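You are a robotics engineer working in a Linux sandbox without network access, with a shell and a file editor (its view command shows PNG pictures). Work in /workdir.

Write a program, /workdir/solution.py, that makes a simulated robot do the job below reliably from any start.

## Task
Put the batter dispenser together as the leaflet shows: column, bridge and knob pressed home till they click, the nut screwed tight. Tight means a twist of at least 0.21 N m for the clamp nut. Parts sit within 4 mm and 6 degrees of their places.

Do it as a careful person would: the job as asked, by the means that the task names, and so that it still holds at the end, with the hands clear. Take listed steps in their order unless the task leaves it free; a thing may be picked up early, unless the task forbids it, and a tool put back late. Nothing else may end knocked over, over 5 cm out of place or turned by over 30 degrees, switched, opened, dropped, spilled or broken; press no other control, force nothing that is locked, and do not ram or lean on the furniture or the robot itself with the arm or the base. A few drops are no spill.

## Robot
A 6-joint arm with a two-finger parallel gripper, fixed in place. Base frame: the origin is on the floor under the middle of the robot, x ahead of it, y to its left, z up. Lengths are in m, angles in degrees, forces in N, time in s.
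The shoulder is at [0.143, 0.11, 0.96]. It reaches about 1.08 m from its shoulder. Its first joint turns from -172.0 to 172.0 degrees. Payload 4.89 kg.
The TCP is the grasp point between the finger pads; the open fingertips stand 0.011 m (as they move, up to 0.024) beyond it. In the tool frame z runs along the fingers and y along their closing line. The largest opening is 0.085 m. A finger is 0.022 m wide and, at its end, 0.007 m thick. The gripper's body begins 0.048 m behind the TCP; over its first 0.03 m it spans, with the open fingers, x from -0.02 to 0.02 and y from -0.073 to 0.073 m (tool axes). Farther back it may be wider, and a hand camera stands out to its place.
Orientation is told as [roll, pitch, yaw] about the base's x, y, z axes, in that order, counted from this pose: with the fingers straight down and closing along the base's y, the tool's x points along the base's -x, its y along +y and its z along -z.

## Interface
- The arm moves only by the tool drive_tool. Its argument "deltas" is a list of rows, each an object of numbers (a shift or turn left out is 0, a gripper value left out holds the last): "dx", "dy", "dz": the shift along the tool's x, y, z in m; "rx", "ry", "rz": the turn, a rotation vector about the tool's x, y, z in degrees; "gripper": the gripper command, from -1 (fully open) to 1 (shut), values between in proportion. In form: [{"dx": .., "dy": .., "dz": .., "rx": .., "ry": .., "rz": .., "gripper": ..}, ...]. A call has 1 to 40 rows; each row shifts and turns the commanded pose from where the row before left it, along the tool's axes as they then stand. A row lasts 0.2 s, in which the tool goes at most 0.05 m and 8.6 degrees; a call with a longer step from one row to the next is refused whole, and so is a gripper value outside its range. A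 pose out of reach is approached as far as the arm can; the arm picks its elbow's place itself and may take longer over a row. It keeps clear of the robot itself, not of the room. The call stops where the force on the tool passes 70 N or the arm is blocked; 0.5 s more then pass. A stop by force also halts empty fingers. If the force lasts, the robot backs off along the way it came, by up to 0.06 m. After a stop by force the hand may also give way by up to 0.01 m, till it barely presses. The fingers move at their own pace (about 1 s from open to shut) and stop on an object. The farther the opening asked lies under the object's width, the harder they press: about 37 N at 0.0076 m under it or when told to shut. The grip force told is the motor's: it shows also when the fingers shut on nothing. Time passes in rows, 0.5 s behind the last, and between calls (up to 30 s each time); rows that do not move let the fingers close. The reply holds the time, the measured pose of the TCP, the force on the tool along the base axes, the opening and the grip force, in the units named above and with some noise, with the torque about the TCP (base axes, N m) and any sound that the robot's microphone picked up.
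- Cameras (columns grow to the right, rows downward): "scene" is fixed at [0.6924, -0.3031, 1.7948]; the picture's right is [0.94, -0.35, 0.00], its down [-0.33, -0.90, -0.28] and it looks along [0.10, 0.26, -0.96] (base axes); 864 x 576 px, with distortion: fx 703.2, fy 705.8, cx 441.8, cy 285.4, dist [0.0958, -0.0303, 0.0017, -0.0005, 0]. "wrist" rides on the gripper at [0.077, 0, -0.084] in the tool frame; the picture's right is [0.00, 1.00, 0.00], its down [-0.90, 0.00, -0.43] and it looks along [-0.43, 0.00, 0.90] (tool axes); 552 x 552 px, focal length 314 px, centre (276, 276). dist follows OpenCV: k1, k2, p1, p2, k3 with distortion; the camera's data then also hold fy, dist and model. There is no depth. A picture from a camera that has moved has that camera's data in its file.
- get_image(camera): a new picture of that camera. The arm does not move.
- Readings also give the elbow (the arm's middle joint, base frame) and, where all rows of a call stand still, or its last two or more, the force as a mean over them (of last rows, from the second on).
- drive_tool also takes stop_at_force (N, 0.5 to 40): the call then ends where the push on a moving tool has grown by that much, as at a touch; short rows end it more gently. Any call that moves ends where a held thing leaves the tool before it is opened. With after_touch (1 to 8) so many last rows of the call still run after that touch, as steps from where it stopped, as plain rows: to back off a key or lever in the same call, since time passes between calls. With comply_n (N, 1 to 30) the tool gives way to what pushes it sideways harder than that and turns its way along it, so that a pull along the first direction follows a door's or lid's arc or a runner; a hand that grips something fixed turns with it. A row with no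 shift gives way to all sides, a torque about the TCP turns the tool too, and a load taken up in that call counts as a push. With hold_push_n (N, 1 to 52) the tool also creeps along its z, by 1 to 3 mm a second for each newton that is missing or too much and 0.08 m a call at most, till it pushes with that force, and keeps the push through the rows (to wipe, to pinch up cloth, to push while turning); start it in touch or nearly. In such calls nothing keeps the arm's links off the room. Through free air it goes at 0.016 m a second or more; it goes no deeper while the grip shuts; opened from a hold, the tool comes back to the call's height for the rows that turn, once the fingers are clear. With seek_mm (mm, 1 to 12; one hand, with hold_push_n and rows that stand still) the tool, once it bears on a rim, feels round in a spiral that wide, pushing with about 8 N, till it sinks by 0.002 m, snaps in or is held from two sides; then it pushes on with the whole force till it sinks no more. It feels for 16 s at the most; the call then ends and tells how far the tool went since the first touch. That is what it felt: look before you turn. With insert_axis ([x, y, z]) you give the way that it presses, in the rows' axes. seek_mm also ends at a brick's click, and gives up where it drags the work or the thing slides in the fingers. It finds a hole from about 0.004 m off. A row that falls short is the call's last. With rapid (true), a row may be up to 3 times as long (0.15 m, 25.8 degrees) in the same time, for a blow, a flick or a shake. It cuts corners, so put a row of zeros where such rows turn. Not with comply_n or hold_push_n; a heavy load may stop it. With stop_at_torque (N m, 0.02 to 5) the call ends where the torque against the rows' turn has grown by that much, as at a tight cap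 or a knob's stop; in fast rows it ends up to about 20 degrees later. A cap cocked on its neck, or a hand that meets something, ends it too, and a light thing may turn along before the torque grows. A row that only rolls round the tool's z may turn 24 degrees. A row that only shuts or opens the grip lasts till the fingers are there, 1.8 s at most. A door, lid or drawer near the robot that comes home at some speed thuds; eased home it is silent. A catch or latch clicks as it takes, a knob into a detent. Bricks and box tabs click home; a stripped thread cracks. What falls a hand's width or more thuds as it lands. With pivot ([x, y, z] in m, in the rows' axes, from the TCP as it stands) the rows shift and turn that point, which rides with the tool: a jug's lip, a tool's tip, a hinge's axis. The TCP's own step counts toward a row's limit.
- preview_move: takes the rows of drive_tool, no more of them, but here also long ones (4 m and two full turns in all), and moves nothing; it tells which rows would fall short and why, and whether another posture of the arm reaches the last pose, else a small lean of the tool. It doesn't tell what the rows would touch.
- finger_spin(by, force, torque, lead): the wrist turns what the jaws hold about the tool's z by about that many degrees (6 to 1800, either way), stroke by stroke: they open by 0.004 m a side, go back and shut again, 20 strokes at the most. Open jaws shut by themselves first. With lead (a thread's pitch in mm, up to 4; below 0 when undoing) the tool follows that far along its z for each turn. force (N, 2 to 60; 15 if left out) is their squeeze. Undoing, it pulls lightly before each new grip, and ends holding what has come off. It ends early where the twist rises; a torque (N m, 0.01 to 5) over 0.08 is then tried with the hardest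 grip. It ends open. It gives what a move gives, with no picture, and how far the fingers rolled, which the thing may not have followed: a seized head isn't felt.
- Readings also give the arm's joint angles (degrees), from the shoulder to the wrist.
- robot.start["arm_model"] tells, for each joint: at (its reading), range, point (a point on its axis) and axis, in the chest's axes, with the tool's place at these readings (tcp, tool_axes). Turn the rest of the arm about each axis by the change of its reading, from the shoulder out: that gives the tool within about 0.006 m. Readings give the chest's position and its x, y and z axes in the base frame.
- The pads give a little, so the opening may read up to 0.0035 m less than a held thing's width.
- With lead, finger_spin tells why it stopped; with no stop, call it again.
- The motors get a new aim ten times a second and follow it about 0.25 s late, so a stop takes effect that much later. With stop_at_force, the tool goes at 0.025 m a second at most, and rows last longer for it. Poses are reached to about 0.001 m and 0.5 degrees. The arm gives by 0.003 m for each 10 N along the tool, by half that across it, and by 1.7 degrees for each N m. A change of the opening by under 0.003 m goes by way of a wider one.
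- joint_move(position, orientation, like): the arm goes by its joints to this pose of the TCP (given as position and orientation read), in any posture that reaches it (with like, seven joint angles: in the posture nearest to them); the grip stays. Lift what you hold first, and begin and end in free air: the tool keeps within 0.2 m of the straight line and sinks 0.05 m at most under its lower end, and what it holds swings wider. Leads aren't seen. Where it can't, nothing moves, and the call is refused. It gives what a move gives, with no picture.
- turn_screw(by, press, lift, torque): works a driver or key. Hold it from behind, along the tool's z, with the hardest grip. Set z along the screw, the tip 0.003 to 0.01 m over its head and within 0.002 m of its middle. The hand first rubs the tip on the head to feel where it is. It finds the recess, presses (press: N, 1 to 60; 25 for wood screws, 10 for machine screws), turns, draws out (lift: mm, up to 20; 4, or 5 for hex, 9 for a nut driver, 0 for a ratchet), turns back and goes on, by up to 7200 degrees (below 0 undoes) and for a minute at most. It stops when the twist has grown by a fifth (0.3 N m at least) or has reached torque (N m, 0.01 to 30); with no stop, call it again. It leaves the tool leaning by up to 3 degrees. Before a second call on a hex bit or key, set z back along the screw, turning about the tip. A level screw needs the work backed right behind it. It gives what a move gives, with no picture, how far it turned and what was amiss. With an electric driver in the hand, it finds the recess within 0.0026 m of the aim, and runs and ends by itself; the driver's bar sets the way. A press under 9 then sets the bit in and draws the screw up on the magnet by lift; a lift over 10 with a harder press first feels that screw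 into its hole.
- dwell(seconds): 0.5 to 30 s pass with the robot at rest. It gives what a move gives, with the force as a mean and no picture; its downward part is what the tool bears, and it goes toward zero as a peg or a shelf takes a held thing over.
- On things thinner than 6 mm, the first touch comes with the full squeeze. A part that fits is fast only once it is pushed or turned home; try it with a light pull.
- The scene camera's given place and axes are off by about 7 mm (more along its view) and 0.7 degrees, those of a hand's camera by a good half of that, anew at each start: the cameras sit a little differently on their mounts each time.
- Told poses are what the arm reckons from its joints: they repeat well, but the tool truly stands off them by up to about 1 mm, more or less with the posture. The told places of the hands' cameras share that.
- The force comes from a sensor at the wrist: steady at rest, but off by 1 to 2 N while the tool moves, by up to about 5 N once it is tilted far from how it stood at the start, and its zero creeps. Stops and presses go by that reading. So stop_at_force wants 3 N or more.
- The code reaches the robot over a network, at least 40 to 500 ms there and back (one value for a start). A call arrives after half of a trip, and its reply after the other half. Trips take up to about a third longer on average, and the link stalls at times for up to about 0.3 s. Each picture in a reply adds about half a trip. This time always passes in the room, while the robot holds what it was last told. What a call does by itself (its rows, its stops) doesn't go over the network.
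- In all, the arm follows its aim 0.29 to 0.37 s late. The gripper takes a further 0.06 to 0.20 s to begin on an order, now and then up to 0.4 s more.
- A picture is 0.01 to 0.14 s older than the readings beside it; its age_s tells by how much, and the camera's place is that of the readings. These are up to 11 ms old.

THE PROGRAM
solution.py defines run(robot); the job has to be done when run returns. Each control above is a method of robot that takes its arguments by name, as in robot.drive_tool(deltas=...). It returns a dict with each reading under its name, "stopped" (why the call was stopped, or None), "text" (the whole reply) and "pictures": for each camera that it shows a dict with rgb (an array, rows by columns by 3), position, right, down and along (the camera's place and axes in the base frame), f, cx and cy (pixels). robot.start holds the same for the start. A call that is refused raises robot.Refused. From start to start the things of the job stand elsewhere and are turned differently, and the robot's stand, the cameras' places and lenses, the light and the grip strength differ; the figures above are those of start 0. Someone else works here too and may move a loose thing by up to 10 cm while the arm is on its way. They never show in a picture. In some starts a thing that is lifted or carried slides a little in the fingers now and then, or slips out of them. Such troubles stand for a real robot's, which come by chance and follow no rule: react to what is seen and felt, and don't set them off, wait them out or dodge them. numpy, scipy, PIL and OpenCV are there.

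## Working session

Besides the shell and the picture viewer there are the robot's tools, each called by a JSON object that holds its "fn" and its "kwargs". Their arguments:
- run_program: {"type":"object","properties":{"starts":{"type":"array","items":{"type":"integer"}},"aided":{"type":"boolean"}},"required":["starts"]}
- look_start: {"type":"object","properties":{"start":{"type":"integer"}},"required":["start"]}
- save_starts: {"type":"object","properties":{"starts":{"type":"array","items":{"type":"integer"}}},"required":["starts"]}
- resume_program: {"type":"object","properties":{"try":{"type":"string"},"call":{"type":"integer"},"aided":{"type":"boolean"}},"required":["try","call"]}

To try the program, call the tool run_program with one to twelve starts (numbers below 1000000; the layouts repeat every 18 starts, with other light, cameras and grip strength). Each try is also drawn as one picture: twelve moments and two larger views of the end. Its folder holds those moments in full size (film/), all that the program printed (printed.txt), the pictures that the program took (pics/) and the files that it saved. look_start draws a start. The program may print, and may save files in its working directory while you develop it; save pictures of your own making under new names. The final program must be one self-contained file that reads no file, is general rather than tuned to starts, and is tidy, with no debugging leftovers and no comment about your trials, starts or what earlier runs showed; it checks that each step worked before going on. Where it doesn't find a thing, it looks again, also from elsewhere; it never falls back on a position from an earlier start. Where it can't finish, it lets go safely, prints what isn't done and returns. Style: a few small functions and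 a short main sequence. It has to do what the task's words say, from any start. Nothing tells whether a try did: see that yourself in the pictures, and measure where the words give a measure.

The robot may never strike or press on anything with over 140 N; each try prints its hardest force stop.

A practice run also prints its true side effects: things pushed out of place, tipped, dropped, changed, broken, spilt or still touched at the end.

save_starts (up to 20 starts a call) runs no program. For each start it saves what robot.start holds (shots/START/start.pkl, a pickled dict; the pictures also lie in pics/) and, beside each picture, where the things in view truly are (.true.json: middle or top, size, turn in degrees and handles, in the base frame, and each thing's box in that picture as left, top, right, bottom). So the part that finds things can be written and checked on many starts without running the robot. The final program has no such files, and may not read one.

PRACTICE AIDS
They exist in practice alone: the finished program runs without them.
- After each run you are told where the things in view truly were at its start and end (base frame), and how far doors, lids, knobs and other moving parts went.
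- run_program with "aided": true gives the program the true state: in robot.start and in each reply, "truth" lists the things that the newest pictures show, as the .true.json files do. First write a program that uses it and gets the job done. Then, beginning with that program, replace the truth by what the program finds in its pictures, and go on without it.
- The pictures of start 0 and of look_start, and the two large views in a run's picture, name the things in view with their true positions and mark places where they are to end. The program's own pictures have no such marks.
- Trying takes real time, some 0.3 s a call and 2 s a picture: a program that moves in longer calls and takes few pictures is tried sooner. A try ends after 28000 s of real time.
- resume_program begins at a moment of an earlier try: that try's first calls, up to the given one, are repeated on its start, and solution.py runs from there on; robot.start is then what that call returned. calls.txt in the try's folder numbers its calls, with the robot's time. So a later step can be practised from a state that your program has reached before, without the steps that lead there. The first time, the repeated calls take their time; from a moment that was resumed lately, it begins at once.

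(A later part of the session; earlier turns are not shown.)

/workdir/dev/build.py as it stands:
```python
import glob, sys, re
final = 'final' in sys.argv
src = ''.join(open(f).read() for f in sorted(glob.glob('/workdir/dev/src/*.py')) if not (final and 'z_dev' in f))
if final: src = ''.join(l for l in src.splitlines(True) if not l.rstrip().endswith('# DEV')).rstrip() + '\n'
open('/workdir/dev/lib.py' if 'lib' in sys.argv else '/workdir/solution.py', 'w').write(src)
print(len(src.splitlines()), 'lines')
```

```bash
cd /workdir; export OMP_NUM_THREADS=1 OPENBLAS_NUM_THREADS=1
python dev/build.py lib; (time python dev/mock.py 10 > tmp/m10.txt 2>&1) 2>&1 | grep real & (time python dev/mock.py 3 slide:hopper:10 drop:pan:0,0,20:-160,170 > tmp/m5.txt 2>&1) 2>&1 | grep real; wait; cat tmp/m10.txt tmp/m5.txt | cut -c1-200; grep -h 'stroke lean' runs/900_start{10,3}/log.txt; python dev/build.py
```

```text
1120 lines
real	1m56.836s
real	2m44.972s
  mock: released arm off seat [-203.62   -4.96 -135.69    0.26   -0.14  165.03] low 740.0
[439 #207 p29] SCREWED True 19 grip 40 torques [22, 28]
END pan 0.4/-0/0 grate 0.5/0/0 column 0.4/-0/0 arm 0.6/0/0 nut 0.5/0/0 hopper 0.8/-0/0 rod 0.9/0/0 spring 1.3/0/0 bridge 1.6/0/0 knob 1.2/0/0
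clicks 3 cpu 115 clock 617.8000000000031
Trying again: the pan slipped out of the fingers.
[62 #27 p9] TROUBLE the pan slipped out of the fingers
[438 #209 p30] SCREWED True 19 grip 40 torques [22, 28]
[457 #219 p32] SLID hopper 0.2 0.86 [ 1.08 -0.65 10.21 -0.15  0.01 -0.06] err [ 0.23  0.12 -0.23] tilt 0/0
END pan 0.5/-0/0 grate 0.6/-0/0 column 0.3/1/0 arm 0.3/-0/0 nut 0.4/0/0 hopper 1.6/5/0 rod 0.5/0/0 spring 0.9/0/0 bridge 0.9/0/0 knob 0.9/0/0
clicks 3 cpu 163 clock 765.0000000000224
[233 #113 p26] stroke lean 21.0
[232 #115 p27] stroke lean 0.0
1120 lines
```

{"fn": "run_program", "kwargs": {"starts": [10,0,1,2,3,4,6,8,9,11,12,13], "aided": true}}

```text
start 10: the program ran to its end; ended at 1218 s after 549 calls; force stops 0; side effects: none; picture: runs/018_start10/film.png
truly, at the start (base frame, m): drip pan middle [0.859, 0.025, 0.757], turned -45.0 degrees; drip grate middle [0.937, -0.053, 0.761], turned -45.0 degrees; ring arm middle [0.837, 0.174, 0.752], turned 120.0 degrees; batter hopper middle [1.027, -0.151, 0.801], turned -45.0 degrees; plunger rod middle [0.798, 0.086, 0.822], turned -45.0 degrees; return spring middle [0.685, -0.025, 0.758], turned 13.0 degrees; stand column middle [0.757, 0.127, 0.833], turned -45.0 degrees; clamp nut middle [0.878, -0.205, 0.748], turned 144.0 degrees; guide bridge middle [0.856, -0.091, 0.759], turned -45.0 degrees; plunger knob middle [0.921, -0.261, 0.755], turned -85.0 degrees; drip needle middle [0.532, 0.5, 0.792], turned 135.0 degrees; drip needle middle [0.493, 0.54, 0.792], turned 135.0 degrees; coffee flask middle [0.631, 0.529, 0.776], turned -45.0 degrees; cork funnel middle [0.562, 0.583, 0.748], turned 135.0 degrees
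truly, at the end (base frame, m): drip pan middle [1.025, 0.049, 0.763], turned 135.0 degrees; drip grate middle [1.025, 0.048, 0.771], turned -45.0 degrees; ring arm middle [0.997, 0.078, 0.887], turned -45.0 degrees; batter hopper middle [1.04, 0.038, 0.917], turned -33.0 degrees; plunger rod middle [0.765, 0.221, 0.75], turned -120.0 degrees; return spring middle [0.685, -0.025, 0.758], turned 13.0 degrees; stand column middle [0.958, 0.116, 0.831], turned -135.0 degrees; clamp nut middle [0.96, 0.115, 0.908], turned 123.0 degrees; guide bridge middle [0.856, -0.091, 0.759], turned -45.0 degrees; plunger knob middle [0.921, -0.261, 0.755], turned -85.0 degrees; draining board middle [0.88, -0.053, 0.755], turned -45.0 degrees
[728 #349 p71] SCREWED False 21 grip 20.6 torques [13, 16, 20, 9, 11, 4, 0, 13, 18]
Trying again: the rod doesn't go onto its seat.
[977 #456 p96] TROUBLE the rod doesn't go onto its seat
Trying again: the rod doesn't go onto its seat.
[1048 #485 p106] TROUBLE the rod doesn't go onto its seat
Trying again: the rod isn't where it was seen.
[1068 #493 p108] TROUBLE the rod isn't where it was seen
Trying again: the rod isn't where it was seen.
[1115 #510 p115] TROUBLE the rod isn't where it was seen
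Trying again: the rod isn't where it was seen.
[1162 #527 p122] TROUBLE the rod isn't where it was seen
Not done: the rod can't be found.
END pan 0.5/-0/0 grate 1.2/-0/0 column 0.0/-0/1 arm 1.5/-0/1 nut 2.2/0/1 hopper 3.4/12/1 rod 366.4/0/94 spring 398.3/0/0 bridge 307.9/-0/0 knob 418.0/0/0
clicks 0 cpu 90 clock 1217.7

start 0: the program ran to its end; ended at 1036 s after 416 calls; force stops 0; side effects: none; picture: runs/018_start0/film.png
truly, at the start (base frame, m): drip pan middle [0.682, -0.011, 0.757], turned -45.0 degrees; drip grate middle [0.76, -0.088, 0.761], turned -45.0 degrees; ring arm middle [0.552, -0.036, 0.772], turned 143.0 degrees; batter hopper middle [0.85, -0.187, 0.801], turned -45.0 degrees; plunger rod middle [0.622, 0.05, 0.822], turned -45.0 degrees; return spring middle [0.722, -0.285, 0.758], turned -42.0 degrees; stand column middle [0.581, 0.091, 0.833], turned -45.0 degrees; clamp nut middle [0.984, -0.278, 0.748], turned 8.0 degrees; guide bridge middle [0.68, -0.127, 0.759], turned -45.0 degrees; plunger knob middle [0.928, -0.354, 0.755], turned -45.0 degrees; draining board middle [0.704, -0.088, 0.755], turned -45.0 degrees
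truly, at the end (base frame, m): drip pan middle [0.849, 0.014, 0.763], turned 135.0 degrees; drip grate middle [0.849, 0.014, 0.771], turned -45.0 degrees; ring arm middle [0.82, 0.043, 0.888], turned -45.0 degrees; batter hopper middle [0.843, 0.031, 0.919], turned 113.0 degrees; return spring middle [0.597, 0.185, 0.749], turned 53.0 degrees; stand column middle [0.782, 0.081, 0.831], turned -45.0 degrees; clamp nut middle [0.783, 0.081, 0.908], turned 28.0 degrees; guide bridge middle [0.68, -0.127, 0.759], turned -45.0 degrees; plunger knob middle [0.928, -0.354, 0.755], turned -45.0 degrees; draining board middle [0.704, -0.088, 0.755], turned -45.0 degrees; dispenser base middle [0.828, 0.035, 0.761], turned -45.0 degrees
[617 #270 p50] SCREWED True 20 grip 36.4 torques [16, 7, 15, 0, 16, 6, 15, 22, 30]
[773 #319 p59] SLID spring 0.51 0.63 [  1.9   0.1   5.0   0.2 -15.4   0.0] err [ 0.4  0.6 -5.2] tilt 15/0
[781 #321 p60] SLID spring 0.4 0.52 [-4.8  0.1  9.7 -0.0 -2.6 -0.0] err [ -1.3  -0.7 -15.0] tilt 3/15
Trying again: the spring doesn't go onto its seat.
[852 #345 p66] TROUBLE the spring doesn't go onto its seat
[861 #347 p67] SLID spring 0.46 0.57 [-2.4 -0.7  7.4  0.2 -6.1  0.1] err [  1.1  -0.3 -26.2] tilt 6/8
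Trying again: the fingers met something on their way to the spring.
[888 #360 p70] TROUBLE the fingers met something on their way to the spring
Trying again: the spring isn't where it was seen.
[930 #377 p77] TROUBLE the spring isn't where it was seen
Trying again: the fingers met something on their way to the spring.
[982 #399 p85] TROUBLE the fingers met something on their way to the spring
Not done: there is no way to grip the spring.
END pan 0.4/0/0 grate 0.4/0/0 column 0.0/0/0 arm 0.3/0/0 nut 1.0/0/0 hopper 35.5/158/0 rod 1.8/0/0 spring 365.6/0/90 bridge 307.8/0/0 knob 457.1/0/0
clicks 1 cpu 454 clock 1036.0

start 1: the program ran to its end; ended at 887 s after 486 calls; force stops 0; side effects: none; picture: runs/018_start1/film.png
truly, at the start (base frame, m): drip pan middle [0.753, 0.131, 0.757], turned -45.0 degrees; drip grate middle [0.831, 0.053, 0.761], turned -45.0 degrees; ring arm middle [0.562, 0.297, 0.752], turned 104.0 degrees; batter hopper middle [0.92, -0.045, 0.801], turned -45.0 degrees; plunger rod middle [0.692, 0.192, 0.822], turned -45.0 degrees; return spring middle [0.701, -0.03, 0.758], turned 107.0 degrees; stand column middle [0.651, 0.233, 0.833], turned -45.0 degrees; clamp nut middle [1.066, -0.156, 0.748], turned 60.0 degrees; guide bridge middle [0.75, 0.015, 0.759], turned -45.0 degrees; plunger knob middle [0.733, -0.067, 0.755], turned -141.0 degrees; drip needle middle [0.426, 0.606, 0.792], turned 135.0 degrees; drip needle middle [0.387, 0.646, 0.792], turned 135.0 degrees; coffee flask middle [0.525, 0.635, 0.776], turned -45.0 degrees; folded yellow t-shirt middle [0.661, 0.492, 0.771], turned -44.0 degrees
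truly, at the end (base frame, m): drip pan middle [0.92, 0.156, 0.763], turned 135.0 degrees; drip grate middle [0.919, 0.157, 0.771], turned -45.0 degrees; ring arm middle [0.89, 0.184, 0.888], turned -46.0 degrees; batter hopper middle [0.931, 0.142, 0.919], turned -45.0 degrees; plunger rod middle [0.918, 0.154, 0.942], turned -61.0 degrees; return spring middle [0.917, 0.155, 0.951], turned 133.0 degrees; stand column middle [0.853, 0.222, 0.831], turned -46.0 degrees; clamp nut middle [0.853, 0.222, 0.908], turned 48.0 degrees; guide bridge middle [0.918, 0.154, 0.975], turned -45.0 degrees; plunger knob middle [0.918, 0.154, 1.015], turned -124.0 degrees
[647 #382 p83] SCREWED False 21 grip 26.5 torques [3, 13, 20, 24, 21, 23, 18, 17, 16]
END pan 1.4/0/0 grate 2.6/0/0 column 0.0/-1/0 arm 0.7/-1/0 nut 0.0/0/0 hopper 1.7/0/0 rod 2.1/0/0 spring 3.0/0/0 bridge 2.1/0/0 knob 2.1/0/0
clicks 3 cpu 48 clock 886.4

start 2: the program ran to its end; ended at 1087 s after 503 calls; force stops 0; side effects: none; picture: runs/018_start2/film.png
truly, at the start (base frame, m): drip pan middle [0.753, -0.011, 0.757], turned -45.0 degrees; drip grate middle [0.831, -0.088, 0.761], turned -45.0 degrees; ring arm middle [0.589, 0.004, 0.77], turned 150.0 degrees; batter hopper middle [0.92, -0.187, 0.801], turned -45.0 degrees; plunger rod middle [0.692, 0.05, 0.822], turned -45.0 degrees; return spring middle [0.691, -0.162, 0.758], turned 107.0 degrees; stand column middle [0.651, 0.091, 0.833], turned -45.0 degrees; clamp nut middle [0.752, -0.217, 0.748], turned -45.0 degrees; guide bridge middle [0.75, -0.127, 0.759], turned -45.0 degrees; plunger knob middle [0.817, -0.293, 0.755], turned 157.0 degrees; draining board middle [0.774, -0.088, 0.755], turned -45.0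 degrees; dispenser base middle [0.898, 0.035, 0.761], turned -45.0 degrees
truly, at the end (base frame, m): drip pan middle [0.92, 0.013, 0.763], turned 135.0 degrees; drip grate middle [0.92, 0.014, 0.771], turned -45.0 degrees; ring arm middle [0.89, 0.042, 0.888], turned -46.0 degrees; batter hopper middle [0.93, -0.001, 0.919], turned -52.0 degrees; plunger rod middle [0.919, 0.013, 0.942], turned -53.0 degrees; return spring middle [0.918, 0.013, 0.951], turned 109.0 degrees; stand column middle [0.853, 0.081, 0.831], turned -46.0 degrees; clamp nut middle [0.853, 0.081, 0.908], turned -80.0 degrees; guide bridge middle [0.919, 0.013, 0.975], turned -45.0 degrees; plunger knob middle [0.919, 0.013, 1.015], turned 173.0 degrees
Trying again: the fingers missed the grate.
[138 #43 p13] TROUBLE the fingers missed the grate
[822 #400 p88] SCREWED False 21 grip 20.8 torques [12, 8, 8, 3, 15, 17, 18, 16, 20]
[939 #445 p97] SLID spring 0.5 0.64 [ -1.4  -0.5   6.9   0.3 -10.5  -0.0] err [ 3.9 -1.5 -7.3] tilt 11/1
Trying again: the spring doesn't go onto its seat.
[939 #445 p97] TROUBLE the spring doesn't go onto its seat
END pan 1.3/-0/0 grate 0.5/-0/0 column 0.0/-1/0 arm 1.7/-1/0 nut 0.0/0/0 hopper 4.2/-7/0 rod 1.9/0/0 spring 2.8/0/0 bridge 2.0/-0/0 knob 1.9/0/0
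clicks 3 cpu 83 clock 1086.5

start 3: the program ran to its end; ended at 963 s after 403 calls; force stops 0; side effects: none; picture: runs/018_start3/film.png
truly, at the start (base frame, m): drip pan middle [0.788, -0.046, 0.757], turned -45.0 degrees; drip grate middle [0.866, -0.124, 0.761], turned -45.0 degrees; ring arm middle [0.64, -0.044, 0.77], turned -19.0 degrees; batter hopper middle [0.956, -0.222, 0.801], turned -45.0 degrees; plunger rod middle [0.728, 0.015, 0.822], turned -45.0 degrees; return spring middle [1.001, -0.374, 0.758], turned 110.0 degrees; stand column middle [0.687, 0.056, 0.833], turned -45.0 degrees; clamp nut middle [0.95, -0.416, 0.748], turned 32.0 degrees; guide bridge middle [0.786, -0.162, 0.759], turned -45.0 degrees; plunger knob middle [0.693, -0.171, 0.755], turned 98.0 degrees; folded yellow t-shirt middle [0.696, 0.315, 0.771], turned -44.0 degrees; folded yellow t-shirt middle [0.7, 0.325, 0.75], turned -46.0 degrees; draining board middle [0.81, -0.124, 0.755], turned -45.0 degrees; drip needle middle [0.462, 0.429, 0.792], turned 135.0 degrees
truly, at the end (base frame, m): drip pan middle [0.954, -0.021, 0.763], turned 135.0 degrees; drip grate middle [0.954, -0.022, 0.771], turned -45.0 degrees; ring arm middle [0.925, 0.009, 0.888], turned -45.0 degrees; batter hopper middle [0.963, -0.036, 0.919], turned -62.0 degrees; plunger rod middle [0.955, -0.021, 0.942], turned -44.0 degrees; return spring middle [0.954, -0.021, 0.951], turned 122.0 degrees; stand column middle [0.887, 0.046, 0.831], turned -45.0 degrees; clamp nut middle [0.887, 0.046, 0.908], turned 34.0 degrees; guide bridge middle [0.955, -0.021, 0.975], turned -45.0 degrees; plunger knob middle [0.955, -0.021, 1.015], turned 103.0 degrees
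[140 #48 p14] SLID grate 0.53 0.65 [ -0.3  -0.0  10.3   0.0 -20.1   0.2] err [  4.4  -2.9 -10.5] tilt 20/0
[201 #77 p20] SLID column 0.37 0.59 [-1.0  0.6 13.2  0.1  0.4  0.0] err [-0.2  1.2  0.5] tilt 1/1
Trying again: the arm slipped out of the fingers.
[244 #96 p24] TROUBLE the arm slipped out of the fingers
[627 #262 p48] SCREWED True 18 grip 39.6 torques [18, 20, 17, 15, 11, 2, 14, 19, 29]
Trying again: the fingers missed the spring.
[813 #340 p62] TROUBLE the fingers missed the spring
END pan 0.3/-0/0 grate 0.9/-0/0 column 0.0/-0/0 arm 0.8/-0/0 nut 0.0/0/0 hopper 4.6/-17/0 rod 0.8/0/0 spring 0.3/0/0 bridge 0.9/-0/0 knob 0.8/0/0
clicks 3 cpu 63 clock 962.4

start 4: the program ran to its end; ended at 979 s after 461 calls; force stops 0; side effects: none; picture: runs/018_start4/film.png
truly, at the start (base frame, m): drip pan middle [0.788, 0.166, 0.757], turned -45.0 degrees; drip grate middle [0.866, 0.088, 0.761], turned -45.0 degrees; ring arm middle [0.621, 0.211, 0.766], turned -51.0 degrees; batter hopper middle [0.956, -0.01, 0.801], turned -45.0 degrees; plunger rod middle [0.728, 0.227, 0.822], turned -45.0 degrees; return spring middle [0.762, -0.02, 0.758], turned 99.0 degrees; stand column middle [0.687, 0.268, 0.833], turned -45.0 degrees; clamp nut middle [0.718, 0.015, 0.748], turned 26.0 degrees; guide bridge middle [0.786, 0.05, 0.759], turned -45.0 degrees; plunger knob middle [0.888, -0.165, 0.755], turned -164.0 degrees; draining board middle [0.81, 0.088, 0.755], turned -45.0 degrees
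truly, at the end (base frame, m): drip pan middle [0.954, 0.192, 0.766], turned 135.0 degrees; drip grate middle [0.954, 0.191, 0.774], turned -45.0 degrees; ring arm middle [0.926, 0.22, 0.888], turned -45.0 degrees; batter hopper middle [0.967, 0.179, 0.919], turned -46.0 degrees; plunger rod middle [0.955, 0.192, 0.942], turned -56.0 degrees; return spring middle [0.954, 0.192, 0.951], turned 132.0 degrees; stand column middle [0.888, 0.258, 0.831], turned -45.0 degrees; clamp nut middle [0.888, 0.258, 0.908], turned 33.0 degrees; guide bridge middle [0.955, 0.192, 0.975], turned -45.0 degrees; plunger knob middle [0.955, 0.192, 1.015], turned -142.0 degrees
[637 #332 p67] SCREWED False 21 grip 22.7 torques [3, 4, 13, 15, 16, 15, 11, 9, 8]
Trying again: the hopper slipped out of the fingers.
[675 #345 p68] TROUBLE the hopper slipped out of the fingers
END pan 3.4/-0/4 grate 3.3/-0/4 column 0.0/-0/0 arm 0.3/-0/0 nut 0.0/0/0 hopper 1.4/-1/0 rod 1.1/0/0 spring 1.7/0/0 bridge 1.2/-0/0 knob 1.1/0/0
clicks 3 cpu 156 clock 978.6

start 6: the program ran to its end; ended at 936 s after 374 calls; force stops 7, the hardest at 70 N; side effects: none; picture: runs/018_start6/film.png
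truly, at the start (base frame, m): drip pan middle [0.647, 0.095, 0.757], turned -45.0 degrees; drip grate middle [0.725, 0.018, 0.761], turned -45.0 degrees; ring arm middle [0.496, 0.112, 0.773], turned -39.0 degrees; batter hopper middle [0.814, -0.08, 0.801], turned -45.0 degrees; plunger rod middle [0.586, 0.156, 0.822], turned -45.0 degrees; return spring middle [0.937, -0.186, 0.758], turned -137.0 degrees; stand column middle [0.545, 0.197, 0.833], turned -45.0 degrees; clamp nut middle [0.741, -0.129, 0.756], turned 135.0 degrees; guide bridge middle [0.644, -0.021, 0.759], turned -45.0 degrees; plunger knob middle [0.91, -0.287, 0.755], turned -124.0 degrees; folded yellow t-shirt middle [0.555, 0.456, 0.771], turned -44.0 degrees; folded yellow t-shirt middle [0.559, 0.466, 0.75], turned -46.0 degrees; drip needle middle [0.32, 0.571, 0.792], turned 135.0 degrees; coffee flask middle [0.419, 0.6, 0.776], turned -45.0 degrees; grounds cup middle [0.48, 0.661, 0.774], turned -45.0 degrees; cork funnel middle [0.35, 0.654, 0.748], turned 135.0 degrees
truly, at the end (base frame, m): drip pan middle [0.813, 0.121, 0.763], turned 135.0 degrees; drip grate middle [0.812, 0.121, 0.771], turned -45.0 degrees; ring arm middle [0.784, 0.15, 0.888], turned -45.0 degrees; batter hopper middle [0.825, 0.109, 0.919], turned -45.0 degrees; plunger rod middle [0.812, 0.122, 0.942], turned -56.0 degrees; return spring middle [0.812, 0.122, 0.951], turned -125.0 degrees; stand column middle [0.746, 0.187, 0.831], turned -45.0 degrees; clamp nut middle [0.746, 0.187, 0.908], turned 93.0 degrees; guide bridge middle [0.813, 0.121, 0.975], turned -44.0 degrees; plunger knob middle [0.91, -0.287, 0.755], turned -124.0 degrees
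CREWED True 20 grip 36.0 torques [17, 17, 14, 14, 21, 27, 3, 12, 27]
Trying again: the arm was stopped on its way: stopped in row 23: the force on the tool passed its limit at 70 N (the readings are from after the stop); the commanded pose is now the measured one.
[873 #346 p60] TROUBLE the arm was stopped on its way: stopped in row 23: the force on the tool passed its limit at 70 N
Trying again: the arm was stopped on its way: stopped in row 7: the force on the tool passed its limit at 70 N (the readings are from after the stop); the commanded pose is now the measured one.
[882 #350 p60] TROUBLE the arm was stopped on its way: stopped in row 7: the force on the tool passed its limit at 70 N 
Trying again: the arm was stopped on its way: stopped in row 7: the force on the tool passed its limit at 70 N (the readings are from after the stop); the commanded pose is now the measured one.
[891 #354 p60] TROUBLE the arm was stopped on its way: stopped in row 7: the force on the tool passed its limit at 70 N 
Trying again: the arm was stopped on its way: stopped in row 7: the force on the tool passed its limit at 70 N (the readings are from after the stop); the commanded pose is now the measured one.
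[900 #358 p60] TROUBLE the arm was stopped on its way: stopped in row 7: the force on the tool passed its limit at 70 N 
Trying again: the arm was stopped on its way: stopped in row 7: the force on the tool passed its limit at 70 N (the readings are from after the stop); the commanded pose is now the measured one.
[909 #362 p60] TROUBLE the arm was stopped on its way: stopped in row 7: the force on the tool passed its limit at 70 N 
Trying again: the arm was stopped on its way: stopped in row 7: the force on the tool passed its limit at 70 N (the readings are from after the stop); the commanded pose is now the measured one.
[918 #366 p60] TROUBLE the arm was stopped on its way: stopped in row 7: the force on the tool passed its limit at 70 N 
Trying again: the arm was stopped on its way: stopped in row 8: the force on the tool passed its limit at 70 N (the readings are from after the stop); the commanded pose is now the measured one.
[927 #370 p60] TROUBLE the arm was stopped on its way: stopped in row 8: the force on the tool passed its limit at 70 N 
Not done: the knob can't be brought to its seat.
END pan 1.4/0/0 grate 1.7/0/0 column 0.0/0/0 arm 1.0/0/0 nut 0.0/0/0 hopper 2.3/0/0 rod 2.6/0/0 spring 2.6/0/0 bridge 1.4/1/0 knob 492.3/0/0
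clicks 2 cpu 58 clock 935.3

start 8: the program ran to its end; ended at 966 s after 487 calls; force stops 0; side effects: none; picture: runs/018_start8/film.png
truly, at the start (base frame, m): drip pan middle [0.612, 0.06, 0.757], turned -45.0 degrees; drip grate middle [0.689, -0.018, 0.761], turned -45.0 degrees; ring arm middle [0.459, 0.039, 0.765], turned 129.0 degrees; batter hopper middle [0.779, -0.116, 0.801], turned -45.0 degrees; plunger rod middle [0.551, 0.121, 0.822], turned -45.0 degrees; return spring middle [0.563, -0.112, 0.758], turned -108.0 degrees; stand column middle [0.51, 0.162, 0.833], turned -45.0 degrees; clamp nut middle [0.668, -0.223, 0.748], turned -151.0 degrees; guide bridge middle [0.609, -0.056, 0.759], turned -45.0 degrees; plunger knob middle [0.758, -0.289, 0.755], turned -72.0 degrees; draining board middle [0.633, -0.018, 0.755], turned -45.0 degrees
truly, at the end (base frame, m): drip pan middle [0.778, 0.085, 0.763], turned 134.0 degrees; drip grate middle [0.778, 0.086, 0.771], turned -45.0 degrees; ring arm middle [0.748, 0.114, 0.888], turned -46.0 degrees; batter hopper middle [0.789, 0.073, 0.919], turned -45.0 degrees; plunger rod middle [0.773, 0.094, 0.943], turned -32.0 degrees; return spring middle [0.787, 0.067, 0.913], turned -4.0 degrees; stand column middle [0.711, 0.152, 0.831], turned -45.0 degrees; clamp nut middle [0.711, 0.152, 0.908], turned -144.0 degrees; guide bridge middle [0.609, -0.056, 0.759], turned -45.0 degrees; plunger knob middle [0.758, -0.289, 0.755], turned -72.0 degrees; dispenser base middle [0.756, 0.106, 0.761], turned -45.0 degrees; leaflet middle [0.821, 0.567, 0.873], turned -45.0 degrees; leaflet middle [1.132, 0.226, 0.873], turned -48.0 degrees; folded yellow t-shirt middle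 [0.519, 0.421, 0.771], turned -44.0 degrees; draining board middle [0.633, -0.018, 0.755], turned -45.0 degrees
Trying again: the column slipped out of the fingers.
[159 #59 p15] TROUBLE the column slipped out of the fingers
[639 #348 p70] SCREWED False 21 grip 22.4 torques [14, 15, 12, 9, 7, 3, 16, 20, 20]
[748 #395 p78] SLID spring 0.34 0.64 [ -1.9  -0.2   3.0  -0.0 -14.6  -0.0] err [ 2.4 -0.2 -2.1] tilt 15/0
[801 #421 p85] SLID spring 0.36 0.62 [ -2.2   0.3   8.0  -0.3 -27.5  -0.1] err [ 8.4  0.4 -6.0] tilt 27/0
Trying again: the spring isn't where it was seen.
[850 #439 p91] TROUBLE the spring isn't where it was seen
Trying again: the spring isn't where it was seen.
[878 #450 p95] TROUBLE the spring isn't where it was seen
Trying again: the spring isn't where it was seen.
[904 #461 p99] TROUBLE the spring isn't where it was seen
Trying again: the spring isn't where it was seen.
[932 #472 p103] TROUBLE the spring isn't where it was seen
Trying again: the spring isn't where it was seen.
[958 #483 p107] TROUBLE the spring isn't where it was seen
Not done: the spring can't be brought to its seat.
END pan 1.0/-0/0 grate 2.0/1/0 column 0.0/1/0 arm 0.5/-0/0 nut 0.0/0/0 hopper 2.1/1/0 rod 10.9/0/8 spring 42.8/0/28 bridge 307.3/1/0 knob 455.2/0/0
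clicks 1 cpu 81 clock 965.9

start 9: the program ran to its end; ended at 869 s after 326 calls; force stops 0; side effects: none; picture: runs/018_start9/film.png
truly, at the start (base frame, m): drip pan middle [0.647, 0.095, 0.757], turned -45.0 degrees; drip grate middle [0.725, 0.018, 0.761], turned -45.0 degrees; ring arm middle [0.423, 0.167, 0.757], turned 95.0 degrees; batter hopper middle [0.814, -0.08, 0.801], turned -45.0 degrees; plunger rod middle [0.586, 0.156, 0.822], turned -45.0 degrees; return spring middle [0.603, -0.085, 0.758], turned 35.0 degrees; stand column middle [0.545, 0.197, 0.833], turned -45.0 degrees; clamp nut middle [0.896, -0.28, 0.748], turned -160.0 degrees; guide bridge middle [0.644, -0.021, 0.759], turned -45.0 degrees; plunger knob middle [0.665, -0.145, 0.755], turned -154.0 degrees; draining board middle [0.668, 0.018, 0.755], turned -45.0 degrees; dispenser base middle [0.792, 0.141, 0.761], turned -45.0 degrees
truly, at the end (base frame, m): drip pan middle [0.812, 0.121, 0.763], turned 135.0 degrees; drip grate middle [0.811, 0.122, 0.771], turned -45.0 degrees; ring arm middle [0.783, 0.151, 0.888], turned -45.0 degrees; batter hopper middle [0.824, 0.11, 0.919], turned -44.0 degrees; plunger rod middle [0.812, 0.122, 0.942], turned -54.0 degrees; return spring middle [0.812, 0.121, 0.951], turned 63.0 degrees; stand column middle [0.745, 0.188, 0.831], turned -45.0 degrees; clamp nut middle [0.745, 0.188, 0.908], turned -152.0 degrees; guide bridge middle [0.644, -0.021, 0.759], turned -45.0 degrees; plunger knob middle [0.665, -0.145, 0.755], turned -154.0 degrees
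[655 #248 p39] SCREWED True 20 grip 40.8 torques [9, 11, 14, 20, 23, 28]
Not done: the spring can't be found.
END pan 0.4/-0/0 grate 1.7/-0/0 column 0.0/-0/0 arm 0.7/-0/0 nut 0.0/0/0 hopper 2.1/1/0 rod 1.0/0/0 spring 0.4/0/0 bridge 308.1/-0/0 knob 400.1/0/0
clicks 1 cpu 51 clock 868.8

start 11: the program ran to its end; ended at 1438 s after 605 calls; force stops 0; side effects: none; picture: runs/018_start11/film.png
truly, at the start (base frame, m): drip pan middle [0.788, 0.166, 0.757], turned -45.0 degrees; drip grate middle [0.866, 0.088, 0.761], turned -45.0 degrees; ring arm middle [0.593, 0.219, 0.763], turned 140.0 degrees; batter hopper middle [0.956, -0.01, 0.801], turned -45.0 degrees; plunger rod middle [0.728, 0.227, 0.822], turned -45.0 degrees; return spring middle [0.861, -0.14, 0.758], turned -63.0 degrees; stand column middle [0.687, 0.268, 0.833], turned -45.0 degrees; clamp nut middle [0.882, -0.058, 0.756], turned 135.0 degrees; guide bridge middle [0.786, 0.05, 0.759], turned -45.0 degrees; plunger knob middle [1.039, -0.226, 0.755], turned -91.0 degrees; folded yellow t-shirt middle [0.696, 0.527, 0.771], turned -44.0 degrees; folded yellow t-shirt middle [0.7, 0.537, 0.75], turned -46.0 degrees
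truly, at the end (base frame, m): drip pan middle [0.953, 0.193, 0.766], turned 135.0 degrees; drip grate middle [0.953, 0.192, 0.774], turned -45.0 degrees; ring arm middle [0.924, 0.221, 0.888], turned -45.0 degrees; batter hopper middle [0.966, 0.18, 0.919], turned -45.0 degrees; plunger rod middle [0.953, 0.193, 0.942], turned -53.0 degrees; return spring middle [0.953, 0.194, 0.951], turned -79.0 degrees; stand column middle [0.887, 0.259, 0.831], turned -45.0 degrees; clamp nut middle [0.887, 0.258, 0.908], turned 18.0 degrees; guide bridge middle [0.954, 0.193, 0.975], turned -45.0 degrees; plunger knob middle [0.953, 0.193, 1.015], turned -79.0 degrees
[181 #64 p18] SLID grate 0.29 0.39 [-2.0  0.2 -1.9 -0.0 12.2 -0.2] err [-3.9  5.1  1.0] tilt 12/4
Trying again: the grate doesn't go onto its seat.
[181 #64 p18] TROUBLE the grate doesn't go onto its seat
[398 #126 p34] SLID arm 0.42 0.63 [ 2.4 -0.8 -1.3 -0.3 -6.3  0.1] err [-0.5  1.3  0.4] tilt 6/7
[484 #164 p43] SLID nut 0.17 0.4 [ -1.7   0.3   1.9  -0.0 -29.0  -0.0] err [ 3.1  2.6 -4.4] tilt 29/39
[1008 #449 p102] SCREWED False 21 grip 21.3 torques [16, 14, 15, 13, 12, 6, 1, 14, 18]
[1146 #496 p110] SLID spring 0.31 0.57 [  2.2   0.5  10.2  -0.3 -15.9   0.1] err [ 2.5  1.4 -1.2] tilt 16/0
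Trying again: the spring doesn't go onto its seat.
[1146 #496 p110] TROUBLE the spring doesn't go onto its seat
[1237 #530 p117] SLID spring 0.36 0.46 [ 2.0 -0.1 10.3 -0.1 30.2  0.1] err [-2.5  0.6 -8.0] tilt 30/1
Trying again: the spring doesn't go onto its seat.
[1237 #530 p117] TROUBLE the spring doesn't go onto its seat
[1245 #532 p118] SLID spring 0.36 0.66 [ -3.2   0.7  -1.4  -0.2 -27.5   0.1] err [ 8.1  3.7 -0.9] tilt 28/30
Trying again: the knob slipped out of the fingers.
[1372 #579 p126] TROUBLE the knob slipped out of the fingers
END pan 3.4/0/4 grate 3.2/0/4 column 0.0/0/0 arm 0.8/0/0 nut 1.0/0/0 hopper 1.4/0/0 rod 1.7/0/0 spring 2.5/0/0 bridge 1.4/0/0 knob 1.7/0/0
clicks 3 cpu 133 clock 1437.4

start 12: the program ran to its end; ended at 819 s after 379 calls; force stops 0; side effects: none; picture: runs/018_start12/film.png
truly, at the start (base frame, m): drip pan middle [0.753, 0.06, 0.757], turned -45.0 degrees; drip grate middle [0.831, -0.018, 0.761], turned -45.0 degrees; ring arm middle [0.629, 0.065, 0.77], turned -45.0 degrees; batter hopper middle [0.92, -0.116, 0.801], turned -45.0 degrees; plunger rod middle [0.692, 0.121, 0.822], turned -45.0 degrees; return spring middle [0.932, -0.291, 0.758], turned 108.0 degrees; stand column middle [0.651, 0.162, 0.833], turned -45.0 degrees; clamp nut middle [0.993, -0.317, 0.748], turned -50.0 degrees; guide bridge middle [0.75, -0.056, 0.759], turned -45.0 degrees; plunger knob middle [0.805, -0.217, 0.755], turned 36.0 degrees
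truly, at the end (base frame, m): drip pan middle [0.919, 0.085, 0.763], turned 135.0 degrees; drip grate middle [0.917, 0.086, 0.771], turned -45.0 degrees; ring arm middle [0.89, 0.114, 0.888], turned -45.0 degrees; batter hopper middle [0.932, 0.074, 0.919], turned -42.0 degrees; plunger rod middle [0.919, 0.085, 0.942], turned -45.0 degrees; return spring middle [0.918, 0.085, 0.951], turned 135.0 degrees; stand column middle [0.852, 0.152, 0.831], turned -45.0 degrees; clamp nut middle [0.852, 0.152, 0.908], turned -49.0 degrees; guide bridge middle [0.919, 0.085, 0.975], turned -45.0 degrees; plunger knob middle [0.919, 0.085, 1.015], turned 66.0 degrees
[554 #275 p51] SCREWED True 20 grip 29.1 torques [21, 20, 19, 14, 12, 5, 13, 23, 27]
Trying again: the fingers met something on their way to the hopper.
[578 #284 p52] TROUBLE the fingers met something on their way to the hopper
END pan 0.4/0/0 grate 2.4/0/0 column 0.0/0/0 arm 0.3/0/0 nut 0.0/0/0 hopper 2.2/3/0 rod 0.4/0/0 spring 1.0/0/0 bridge 0.6/0/0 knob 0.4/0/0
clicks 3 cpu 135 clock 819.1

start 13: the program ran to its end; ended at 898 s after 424 calls; force stops 0; side effects: none; picture: runs/018_start13/film.png
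truly, at the start (base frame, m): drip pan middle [0.788, 0.025, 0.757], turned -45.0 degrees; drip grate middle [0.866, -0.053, 0.761], turned -45.0 degrees; ring arm middle [0.551, 0.09, 0.757], turned 138.0 degrees; batter hopper middle [0.956, -0.151, 0.801], turned -45.0 degrees; plunger rod middle [0.728, 0.086, 0.822], turned -45.0 degrees; return spring middle [0.846, -0.158, 0.766], turned -45.0 degrees; stand column middle [0.687, 0.127, 0.833], turned -45.0 degrees; clamp nut middle [0.795, -0.199, 0.748], turned 108.0 degrees; guide bridge middle [0.786, -0.091, 0.759], turned -45.0 degrees; plunger knob middle [0.925, -0.242, 0.763], turned 135.0 degrees; draining board middle [0.81, -0.053, 0.755], turned -45.0 degrees; dispenser base middle [0.933, 0.071, 0.761], turned -45.0 degrees
truly, at the end (base frame, m): drip pan middle [0.954, 0.049, 0.763], turned 135.0 degrees; drip grate middle [0.954, 0.048, 0.771], turned -45.0 degrees; ring arm middle [0.925, 0.079, 0.888], turned -45.0 degrees; batter hopper middle [0.967, 0.039, 0.919], turned -41.0 degrees; plunger rod middle [0.954, 0.05, 0.942], turned -35.0 degrees; return spring middle [0.953, 0.05, 0.951], turned -28.0 degrees; stand column middle [0.887, 0.117, 0.831], turned -45.0 degrees; clamp nut middle [0.887, 0.117, 0.908], turned 119.0 degrees; guide bridge middle [0.954, 0.05, 0.975], turned -45.0 degrees; plunger knob middle [0.954, 0.05, 1.015], turned 171.0 degrees
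[676 #336 p69] SCREWED False 21 grip 23.9 torques [21, 21, 17, 16, 13, 13, 8, 4, 8]
END pan 1.1/-0/0 grate 2.1/-0/0 column 0.0/-0/0 arm 0.3/-0/0 nut 0.0/0/0 hopper 1.7/4/0 rod 0.4/0/0 spring 1.4/0/0 bridge 0.6/-0/0 knob 0.4/0/0
clicks 3 cpu 50 clock 897.2
```

```bash
cd /workdir
for s in 2 12 9; do echo == $s; grep -E 'tighten|HEARD|STOP|stroke' runs/018_start$s/log.txt | sed -n '/stroke/,$p' | cut -c1-110 | head -$([ $s = 2 ] && echo 58 || echo 30); done
```

```text
== 2
[358 #123 p31] stroke lean 0.0
[381 #131 p31] STOP stopped in row 3: the held thing left the tool; the commanded pose is now the measured one
[391 #138 p32] tighten 0.02 roll -57.4 F [-3.2  1.3  0.7] nut 179 arm -45 pan 135
[394 #141 p33] tighten 0.01 roll -54.48 F [-4.2  1.5  0.2] nut 177 arm -45 pan 135
[397 #144 p34] tighten 0.04 roll -51.38 F [-4.1  1.5  0.7] nut 174 arm -45 pan 135
[401 #147 p35] tighten 0.04 roll -48.06 F [-4.6  2.0  0.5] nut 170 arm -45 pan 135
[404 #150 p36] tighten 0.02 roll -45.07 F [-4.0  1.6  1.1] nut 168 arm -45 pan 135
[407 #153 p37] tighten 0.03 roll -42.33 F [-3.4  1.5  0.8] nut 165 arm -45 pan 135
[411 #156 p38] tighten 0.04 roll -39.21 F [-4.1  1.1  0.7] nut 162 arm -45 pan 135
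[414 #159 p39] tighten 0.02 roll -36.22 F [-4.0  1.3  0.1] nut 159 arm -45 pan 135
[417 #162 p40] tighten 0.05 roll -33.29 F [-4.4  1.4  0.2] nut 156 arm -45 pan 135
[420 #165 p41] tighten 0.04 roll -30.15 F [-7.0  0.6  0.6] nut 154 arm -45 pan 135
[424 #168 p42] tighten 0.03 roll -27.07 F [-3.6  1.2  0.6] nut 152 arm -45 pan 135
[427 #171 p43] tighten 0.01 roll -24.22 F [-4.0  1.0  0.2] nut 149 arm -45 pan 135
[430 #174 p44] tighten 0.03 roll -21.04 F [-3.8  1.4  0.4] nut 146 arm -45 pan 135
[434 #177 p45] tighten 0.03 roll -18.16 F [-3.5  0.9  0.4] nut 146 arm -45 pan 135
[628 #245 p45] HEARD pop -> 0
[636 #248 p45] HEARD snap -> 1
[637 #249 p45] STOP stopped in row 3: the torque grew by the amount asked; the commanded pose is now the measu
[647 #256 p46] tighten -0.02 roll -57.24 F [-0.7  2.8 -0.4] nut -63 arm -47 pan 135
[650 #259 p47] tighten 0.04 roll -54.24 F [-0.5  0.2 -0.1] nut -63 arm -47 pan 135
[654 #262 p48] tighten 0.04 roll -51.42 F [-0.8  2.6 -0.2] nut -63 arm -47 pan 135
[657 #265 p49] tighten 0.02 roll -48.37 F [-2.0  2.4  0.3] nut -63 arm -47 pan 135
[659 #266 p49] HEARD pop -> 0
[660 #268 p50] tighten 0.08 roll -45.45 F [-0.7  0.7 -0.2] nut -64 arm -47 pan 135
[664 #271 p51] tighten 0.09 roll -42.47 F [-0.2  0.2  0.0] nut -67 arm -47 pan 135
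[667 #274 p52] tighten 0.09 roll -39.47 F [ 0.4  0.8 -0.1] nut -69 arm -47 pan 135
[670 #277 p53] tighten 0.12 roll -36.72 F [-0.6  1.2 -0.1] nut -71 arm -47 pan 135
[674 #280 p54] tighten 0.17 roll -33.6 F [-0.3  2.6 -0.5] nut -73 arm -47 pan 135
[677 #283 p55] tighten 0.14 roll -30.68 F [-0.7  1.0 -0.4] nut -74 arm -47 pan 135
[680 #286 p56] tighten 0.13 roll -27.68 F [0.2 0.9 0.1] nut -74 arm -47 pan 135
[684 #289 p57] tighten 0.2 roll -24.66 F [-0.6  2.5 -0.5] nut -75 arm -47 pan 135
[687 #292 p58] tighten 0.1 roll -21.42 F [ 0.0  0.6 -0.9] nut -75 arm -47 pan 135
[691 #295 p59] tighten 0.12 roll -18.63 F [ 0.2  1.3 -0.3] nut -75 arm -47 pan 135
[697 #298 p59] HEARD snap -> 1
[699 #299 p59] HEARD pop -> 0
[699 #299 p59] STOP stopped in row 6: the torque grew by the amount asked; the commanded pose is now the measu
[706 #303 p59] HEARD snap -> 1
[707 #304 p59] HEARD pop -> 0
[708 #306 p60] tighten 0.12 roll -57.46 F [ 0.3  1.0 -0.3] nut -75 arm -47 pan 135
[712 #309 p61] tighten 0.15 roll -54.56 F [ 0.4  0.1 -0.3] nut -76 arm -47 pan 135
[715 #312 p62] tighten 0.13 roll -51.38 F [0.3 1.1 0.2] nut -76 arm -47 pan 135
[718 #315 p63] tighten 0.12 roll -48.45 F [ 0.4  1.0 -0.4] nut -76 arm -47 pan 135
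[722 #318 p64] tighten 0.12 roll -45.49 F [-0.2  0.6 -0.3] nut -76 arm -47 pan 135
[725 #321 p65] tighten 0.07 roll -42.26 F [0.3 0.5 0.4] nut -76 arm -47 pan 135
[729 #324 p66] tighten 0.07 roll -39.26 F [ 0.2  0.3 -0.1] nut -76 arm -47 pan 135
[732 #327 p67] tighten 0.03 roll -36.06 F [ 0.6  0.1 -0.3] nut -76 arm -47 pan 135
[736 #330 p68] tighten 0.13 roll -33.58 F [-0.2  0.3 -0.2] nut -76 arm -47 pan 135
[739 #333 p69] tighten 0.19 roll -30.84 F [-0.9  2.0 -0.6] nut -77 arm -47 pan 135
[742 #336 p70] tighten 0.21 roll -27.68 F [-1.6  1.8 -0.6] nut -77 arm -47 pan 135
[746 #339 p71] tighten 0.16 roll -24.27 F [ 0.0  1.1 -0.6] nut -78 arm -47 pan 135
[749 #342 p72] tighten 0.2 roll -21.47 F [-0.9  2.0 -0.1] nut -78 arm -47 pan 135
[752 #345 p73] tighten 0.16 roll -18.41 F [ 0.1  1.9 -0.3] nut -78 arm -47 pan 135
[760 #349 p73] STOP stopped in row 2: the torque grew by the amount asked; the commanded pose is now the measu
[769 #356 p74] tighten 0.01 roll -57.33 F [ 0.8  0.3 -0.4] nut -78 arm -47 pan 135
[772 #359 p75] tighten 0.18 roll -54.65 F [-0.1  0.7 -0.8] nut -79 arm -47 pan 135
[776 #362 p76] tighten 0.15 roll -51.44 F [-0.4  0.3 -0.6] nut -79 arm -47 pan 135
[779 #365 p77] tighten 0.13 roll -48.32 F [ 0.3  0.5 -0.2] nut -79 arm -47 pan 135
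== 12
[248 #101 p24] stroke lean 0.0
[470 #181 p24] STOP stopped in row 9: the torque grew by the amount asked; the commanded pose is now the measu
[478 #186 p24] HEARD pop -> 0
[480 #187 p24] HEARD snap -> 1
[480 #188 p25] tighten 0.19 roll -52.22 F [ 1.4 -0.4  0.5] nut -22 arm -47 pan 135
[481 #189 p25] HEARD pop -> 0
[482 #191 p26] tighten 0.05 roll -48.97 F [ 0.2 -0.1 -0.2] nut -23 arm -47 pan 135
[484 #194 p27] tighten 0.04 roll -45.87 F [-0.2  0.0 -0.6] nut -26 arm -47 pan 135
[487 #197 p28] tighten 0.03 roll -43.07 F [-0.6  0.1 -0.2] nut -29 arm -47 pan 135
[489 #200 p29] tighten 0.05 roll -40.07 F [0.6 0.1 0.2] nut -32 arm -47 pan 135
[491 #203 p30] tighten 0.09 roll -37.06 F [1.0 0.7 0.1] nut -35 arm -47 pan 135
[494 #206 p31] tighten 0.1 roll -34.26 F [ 0.0  0.3 -0.2] nut -38 arm -47 pan 135
[496 #209 p32] tighten 0.14 roll -31.35 F [-0.1  0.2 -0.2] nut -40 arm -47 pan 135
[498 #212 p33] tighten 0.15 roll -28.34 F [-0.7  0.5 -0.2] nut -43 arm -47 pan 135
[501 #215 p34] tighten 0.21 roll -25.24 F [-0.7 -0.1  0.1] nut -45 arm -47 pan 135
[503 #218 p35] tighten 0.22 roll -22.53 F [0.0 0.1 0.1] nut -47 arm -47 pan 135
[505 #221 p36] tighten 0.18 roll -19.22 F [-0.2  0.0 -0.2] nut -47 arm -47 pan 135
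[508 #224 p37] tighten 0.22 roll -16.32 F [-0.4 -0.2 -0.4] nut -48 arm -47 pan 135
[510 #227 p38] tighten 0.19 roll -13.21 F [-0.1 -0.4  0.1] nut -48 arm -47 pan 135
[516 #231 p38] STOP stopped in row 2: the torque grew by the amount asked; the commanded pose is now the measu
[521 #235 p38] HEARD snap -> 1
[522 #236 p38] HEARD pop -> 0
[523 #238 p39] tighten 0.24 roll -52.25 F [ 1.4 -1.4  2.9] nut -48 arm -47 pan 135
[525 #241 p40] tighten 0.25 roll -49.21 F [ 3.1 -0.3  0.1] nut -49 arm -47 pan 135
[528 #244 p41] tighten 0.23 roll -46.01 F [ 1.6 -0.5  0.3] nut -49 arm -47 pan 135
[530 #247 p42] tighten 0.21 roll -43.16 F [ 0.6 -2.5 -0.4] nut -50 arm -47 pan 135
[532 #250 p43] tighten 0.2 roll -40.16 F [ 1.3 -0.1 -0.2] nut -50 arm -47 pan 135
[535 #253 p44] tighten 0.19 roll -37.16 F [ 0.8 -2.8  0.4] nut -50 arm -47 pan 135
[537 #256 p45] tighten 0.14 roll -34.16 F [ 0.8 -0.5  0.2] nut -50 arm -47 pan 135
[540 #259 p46] tighten 0.12 roll -30.85 F [ 1.4 -0.9  0.0] nut -50 arm -47 pan 135
== 9
[374 #138 p32] stroke lean 0.0
[622 #222 p32] HEARD pop -> 0
[622 #222 p32] STOP stopped in row 9: the torque grew by the amount asked; the commanded pose is now the measu
[630 #226 p32] HEARD snap -> 1
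[631 #227 p32] HEARD pop -> 0
[632 #228 p32] HEARD snap -> 1
[632 #229 p33] tighten 0.09 roll -48.74 F [-3.0  4.4 -0.3] nut -141 arm -47 pan 135
[634 #230 p33] HEARD pop -> 0
[636 #231 p33] HEARD snap -> 1
[636 #232 p34] tighten 0.11 roll -46.12 F [-2.0  5.0  0.2] nut -144 arm -47 pan 135
[639 #235 p35] tighten 0.14 roll -43.21 F [-4.1  3.0 -0.2] nut -146 arm -47 pan 135
[641 #236 p35] HEARD pop -> 0
[642 #238 p36] tighten 0.2 roll -40.24 F [-1.5  2.1  0.0] nut -149 arm -47 pan 135
[646 #241 p37] tighten 0.23 roll -37.09 F [-1.1  0.4 -0.1] nut -152 arm -47 pan 135
[649 #244 p38] tighten 0.28 roll -34.39 F [-1.4  1.2 -0.6] nut -154 arm -47 pan 135
[667 #251 p39] HEARD snap -> 1
[749 #282 p44] HEARD pop -> 0
[765 #288 p45] HEARD snap -> 1
```

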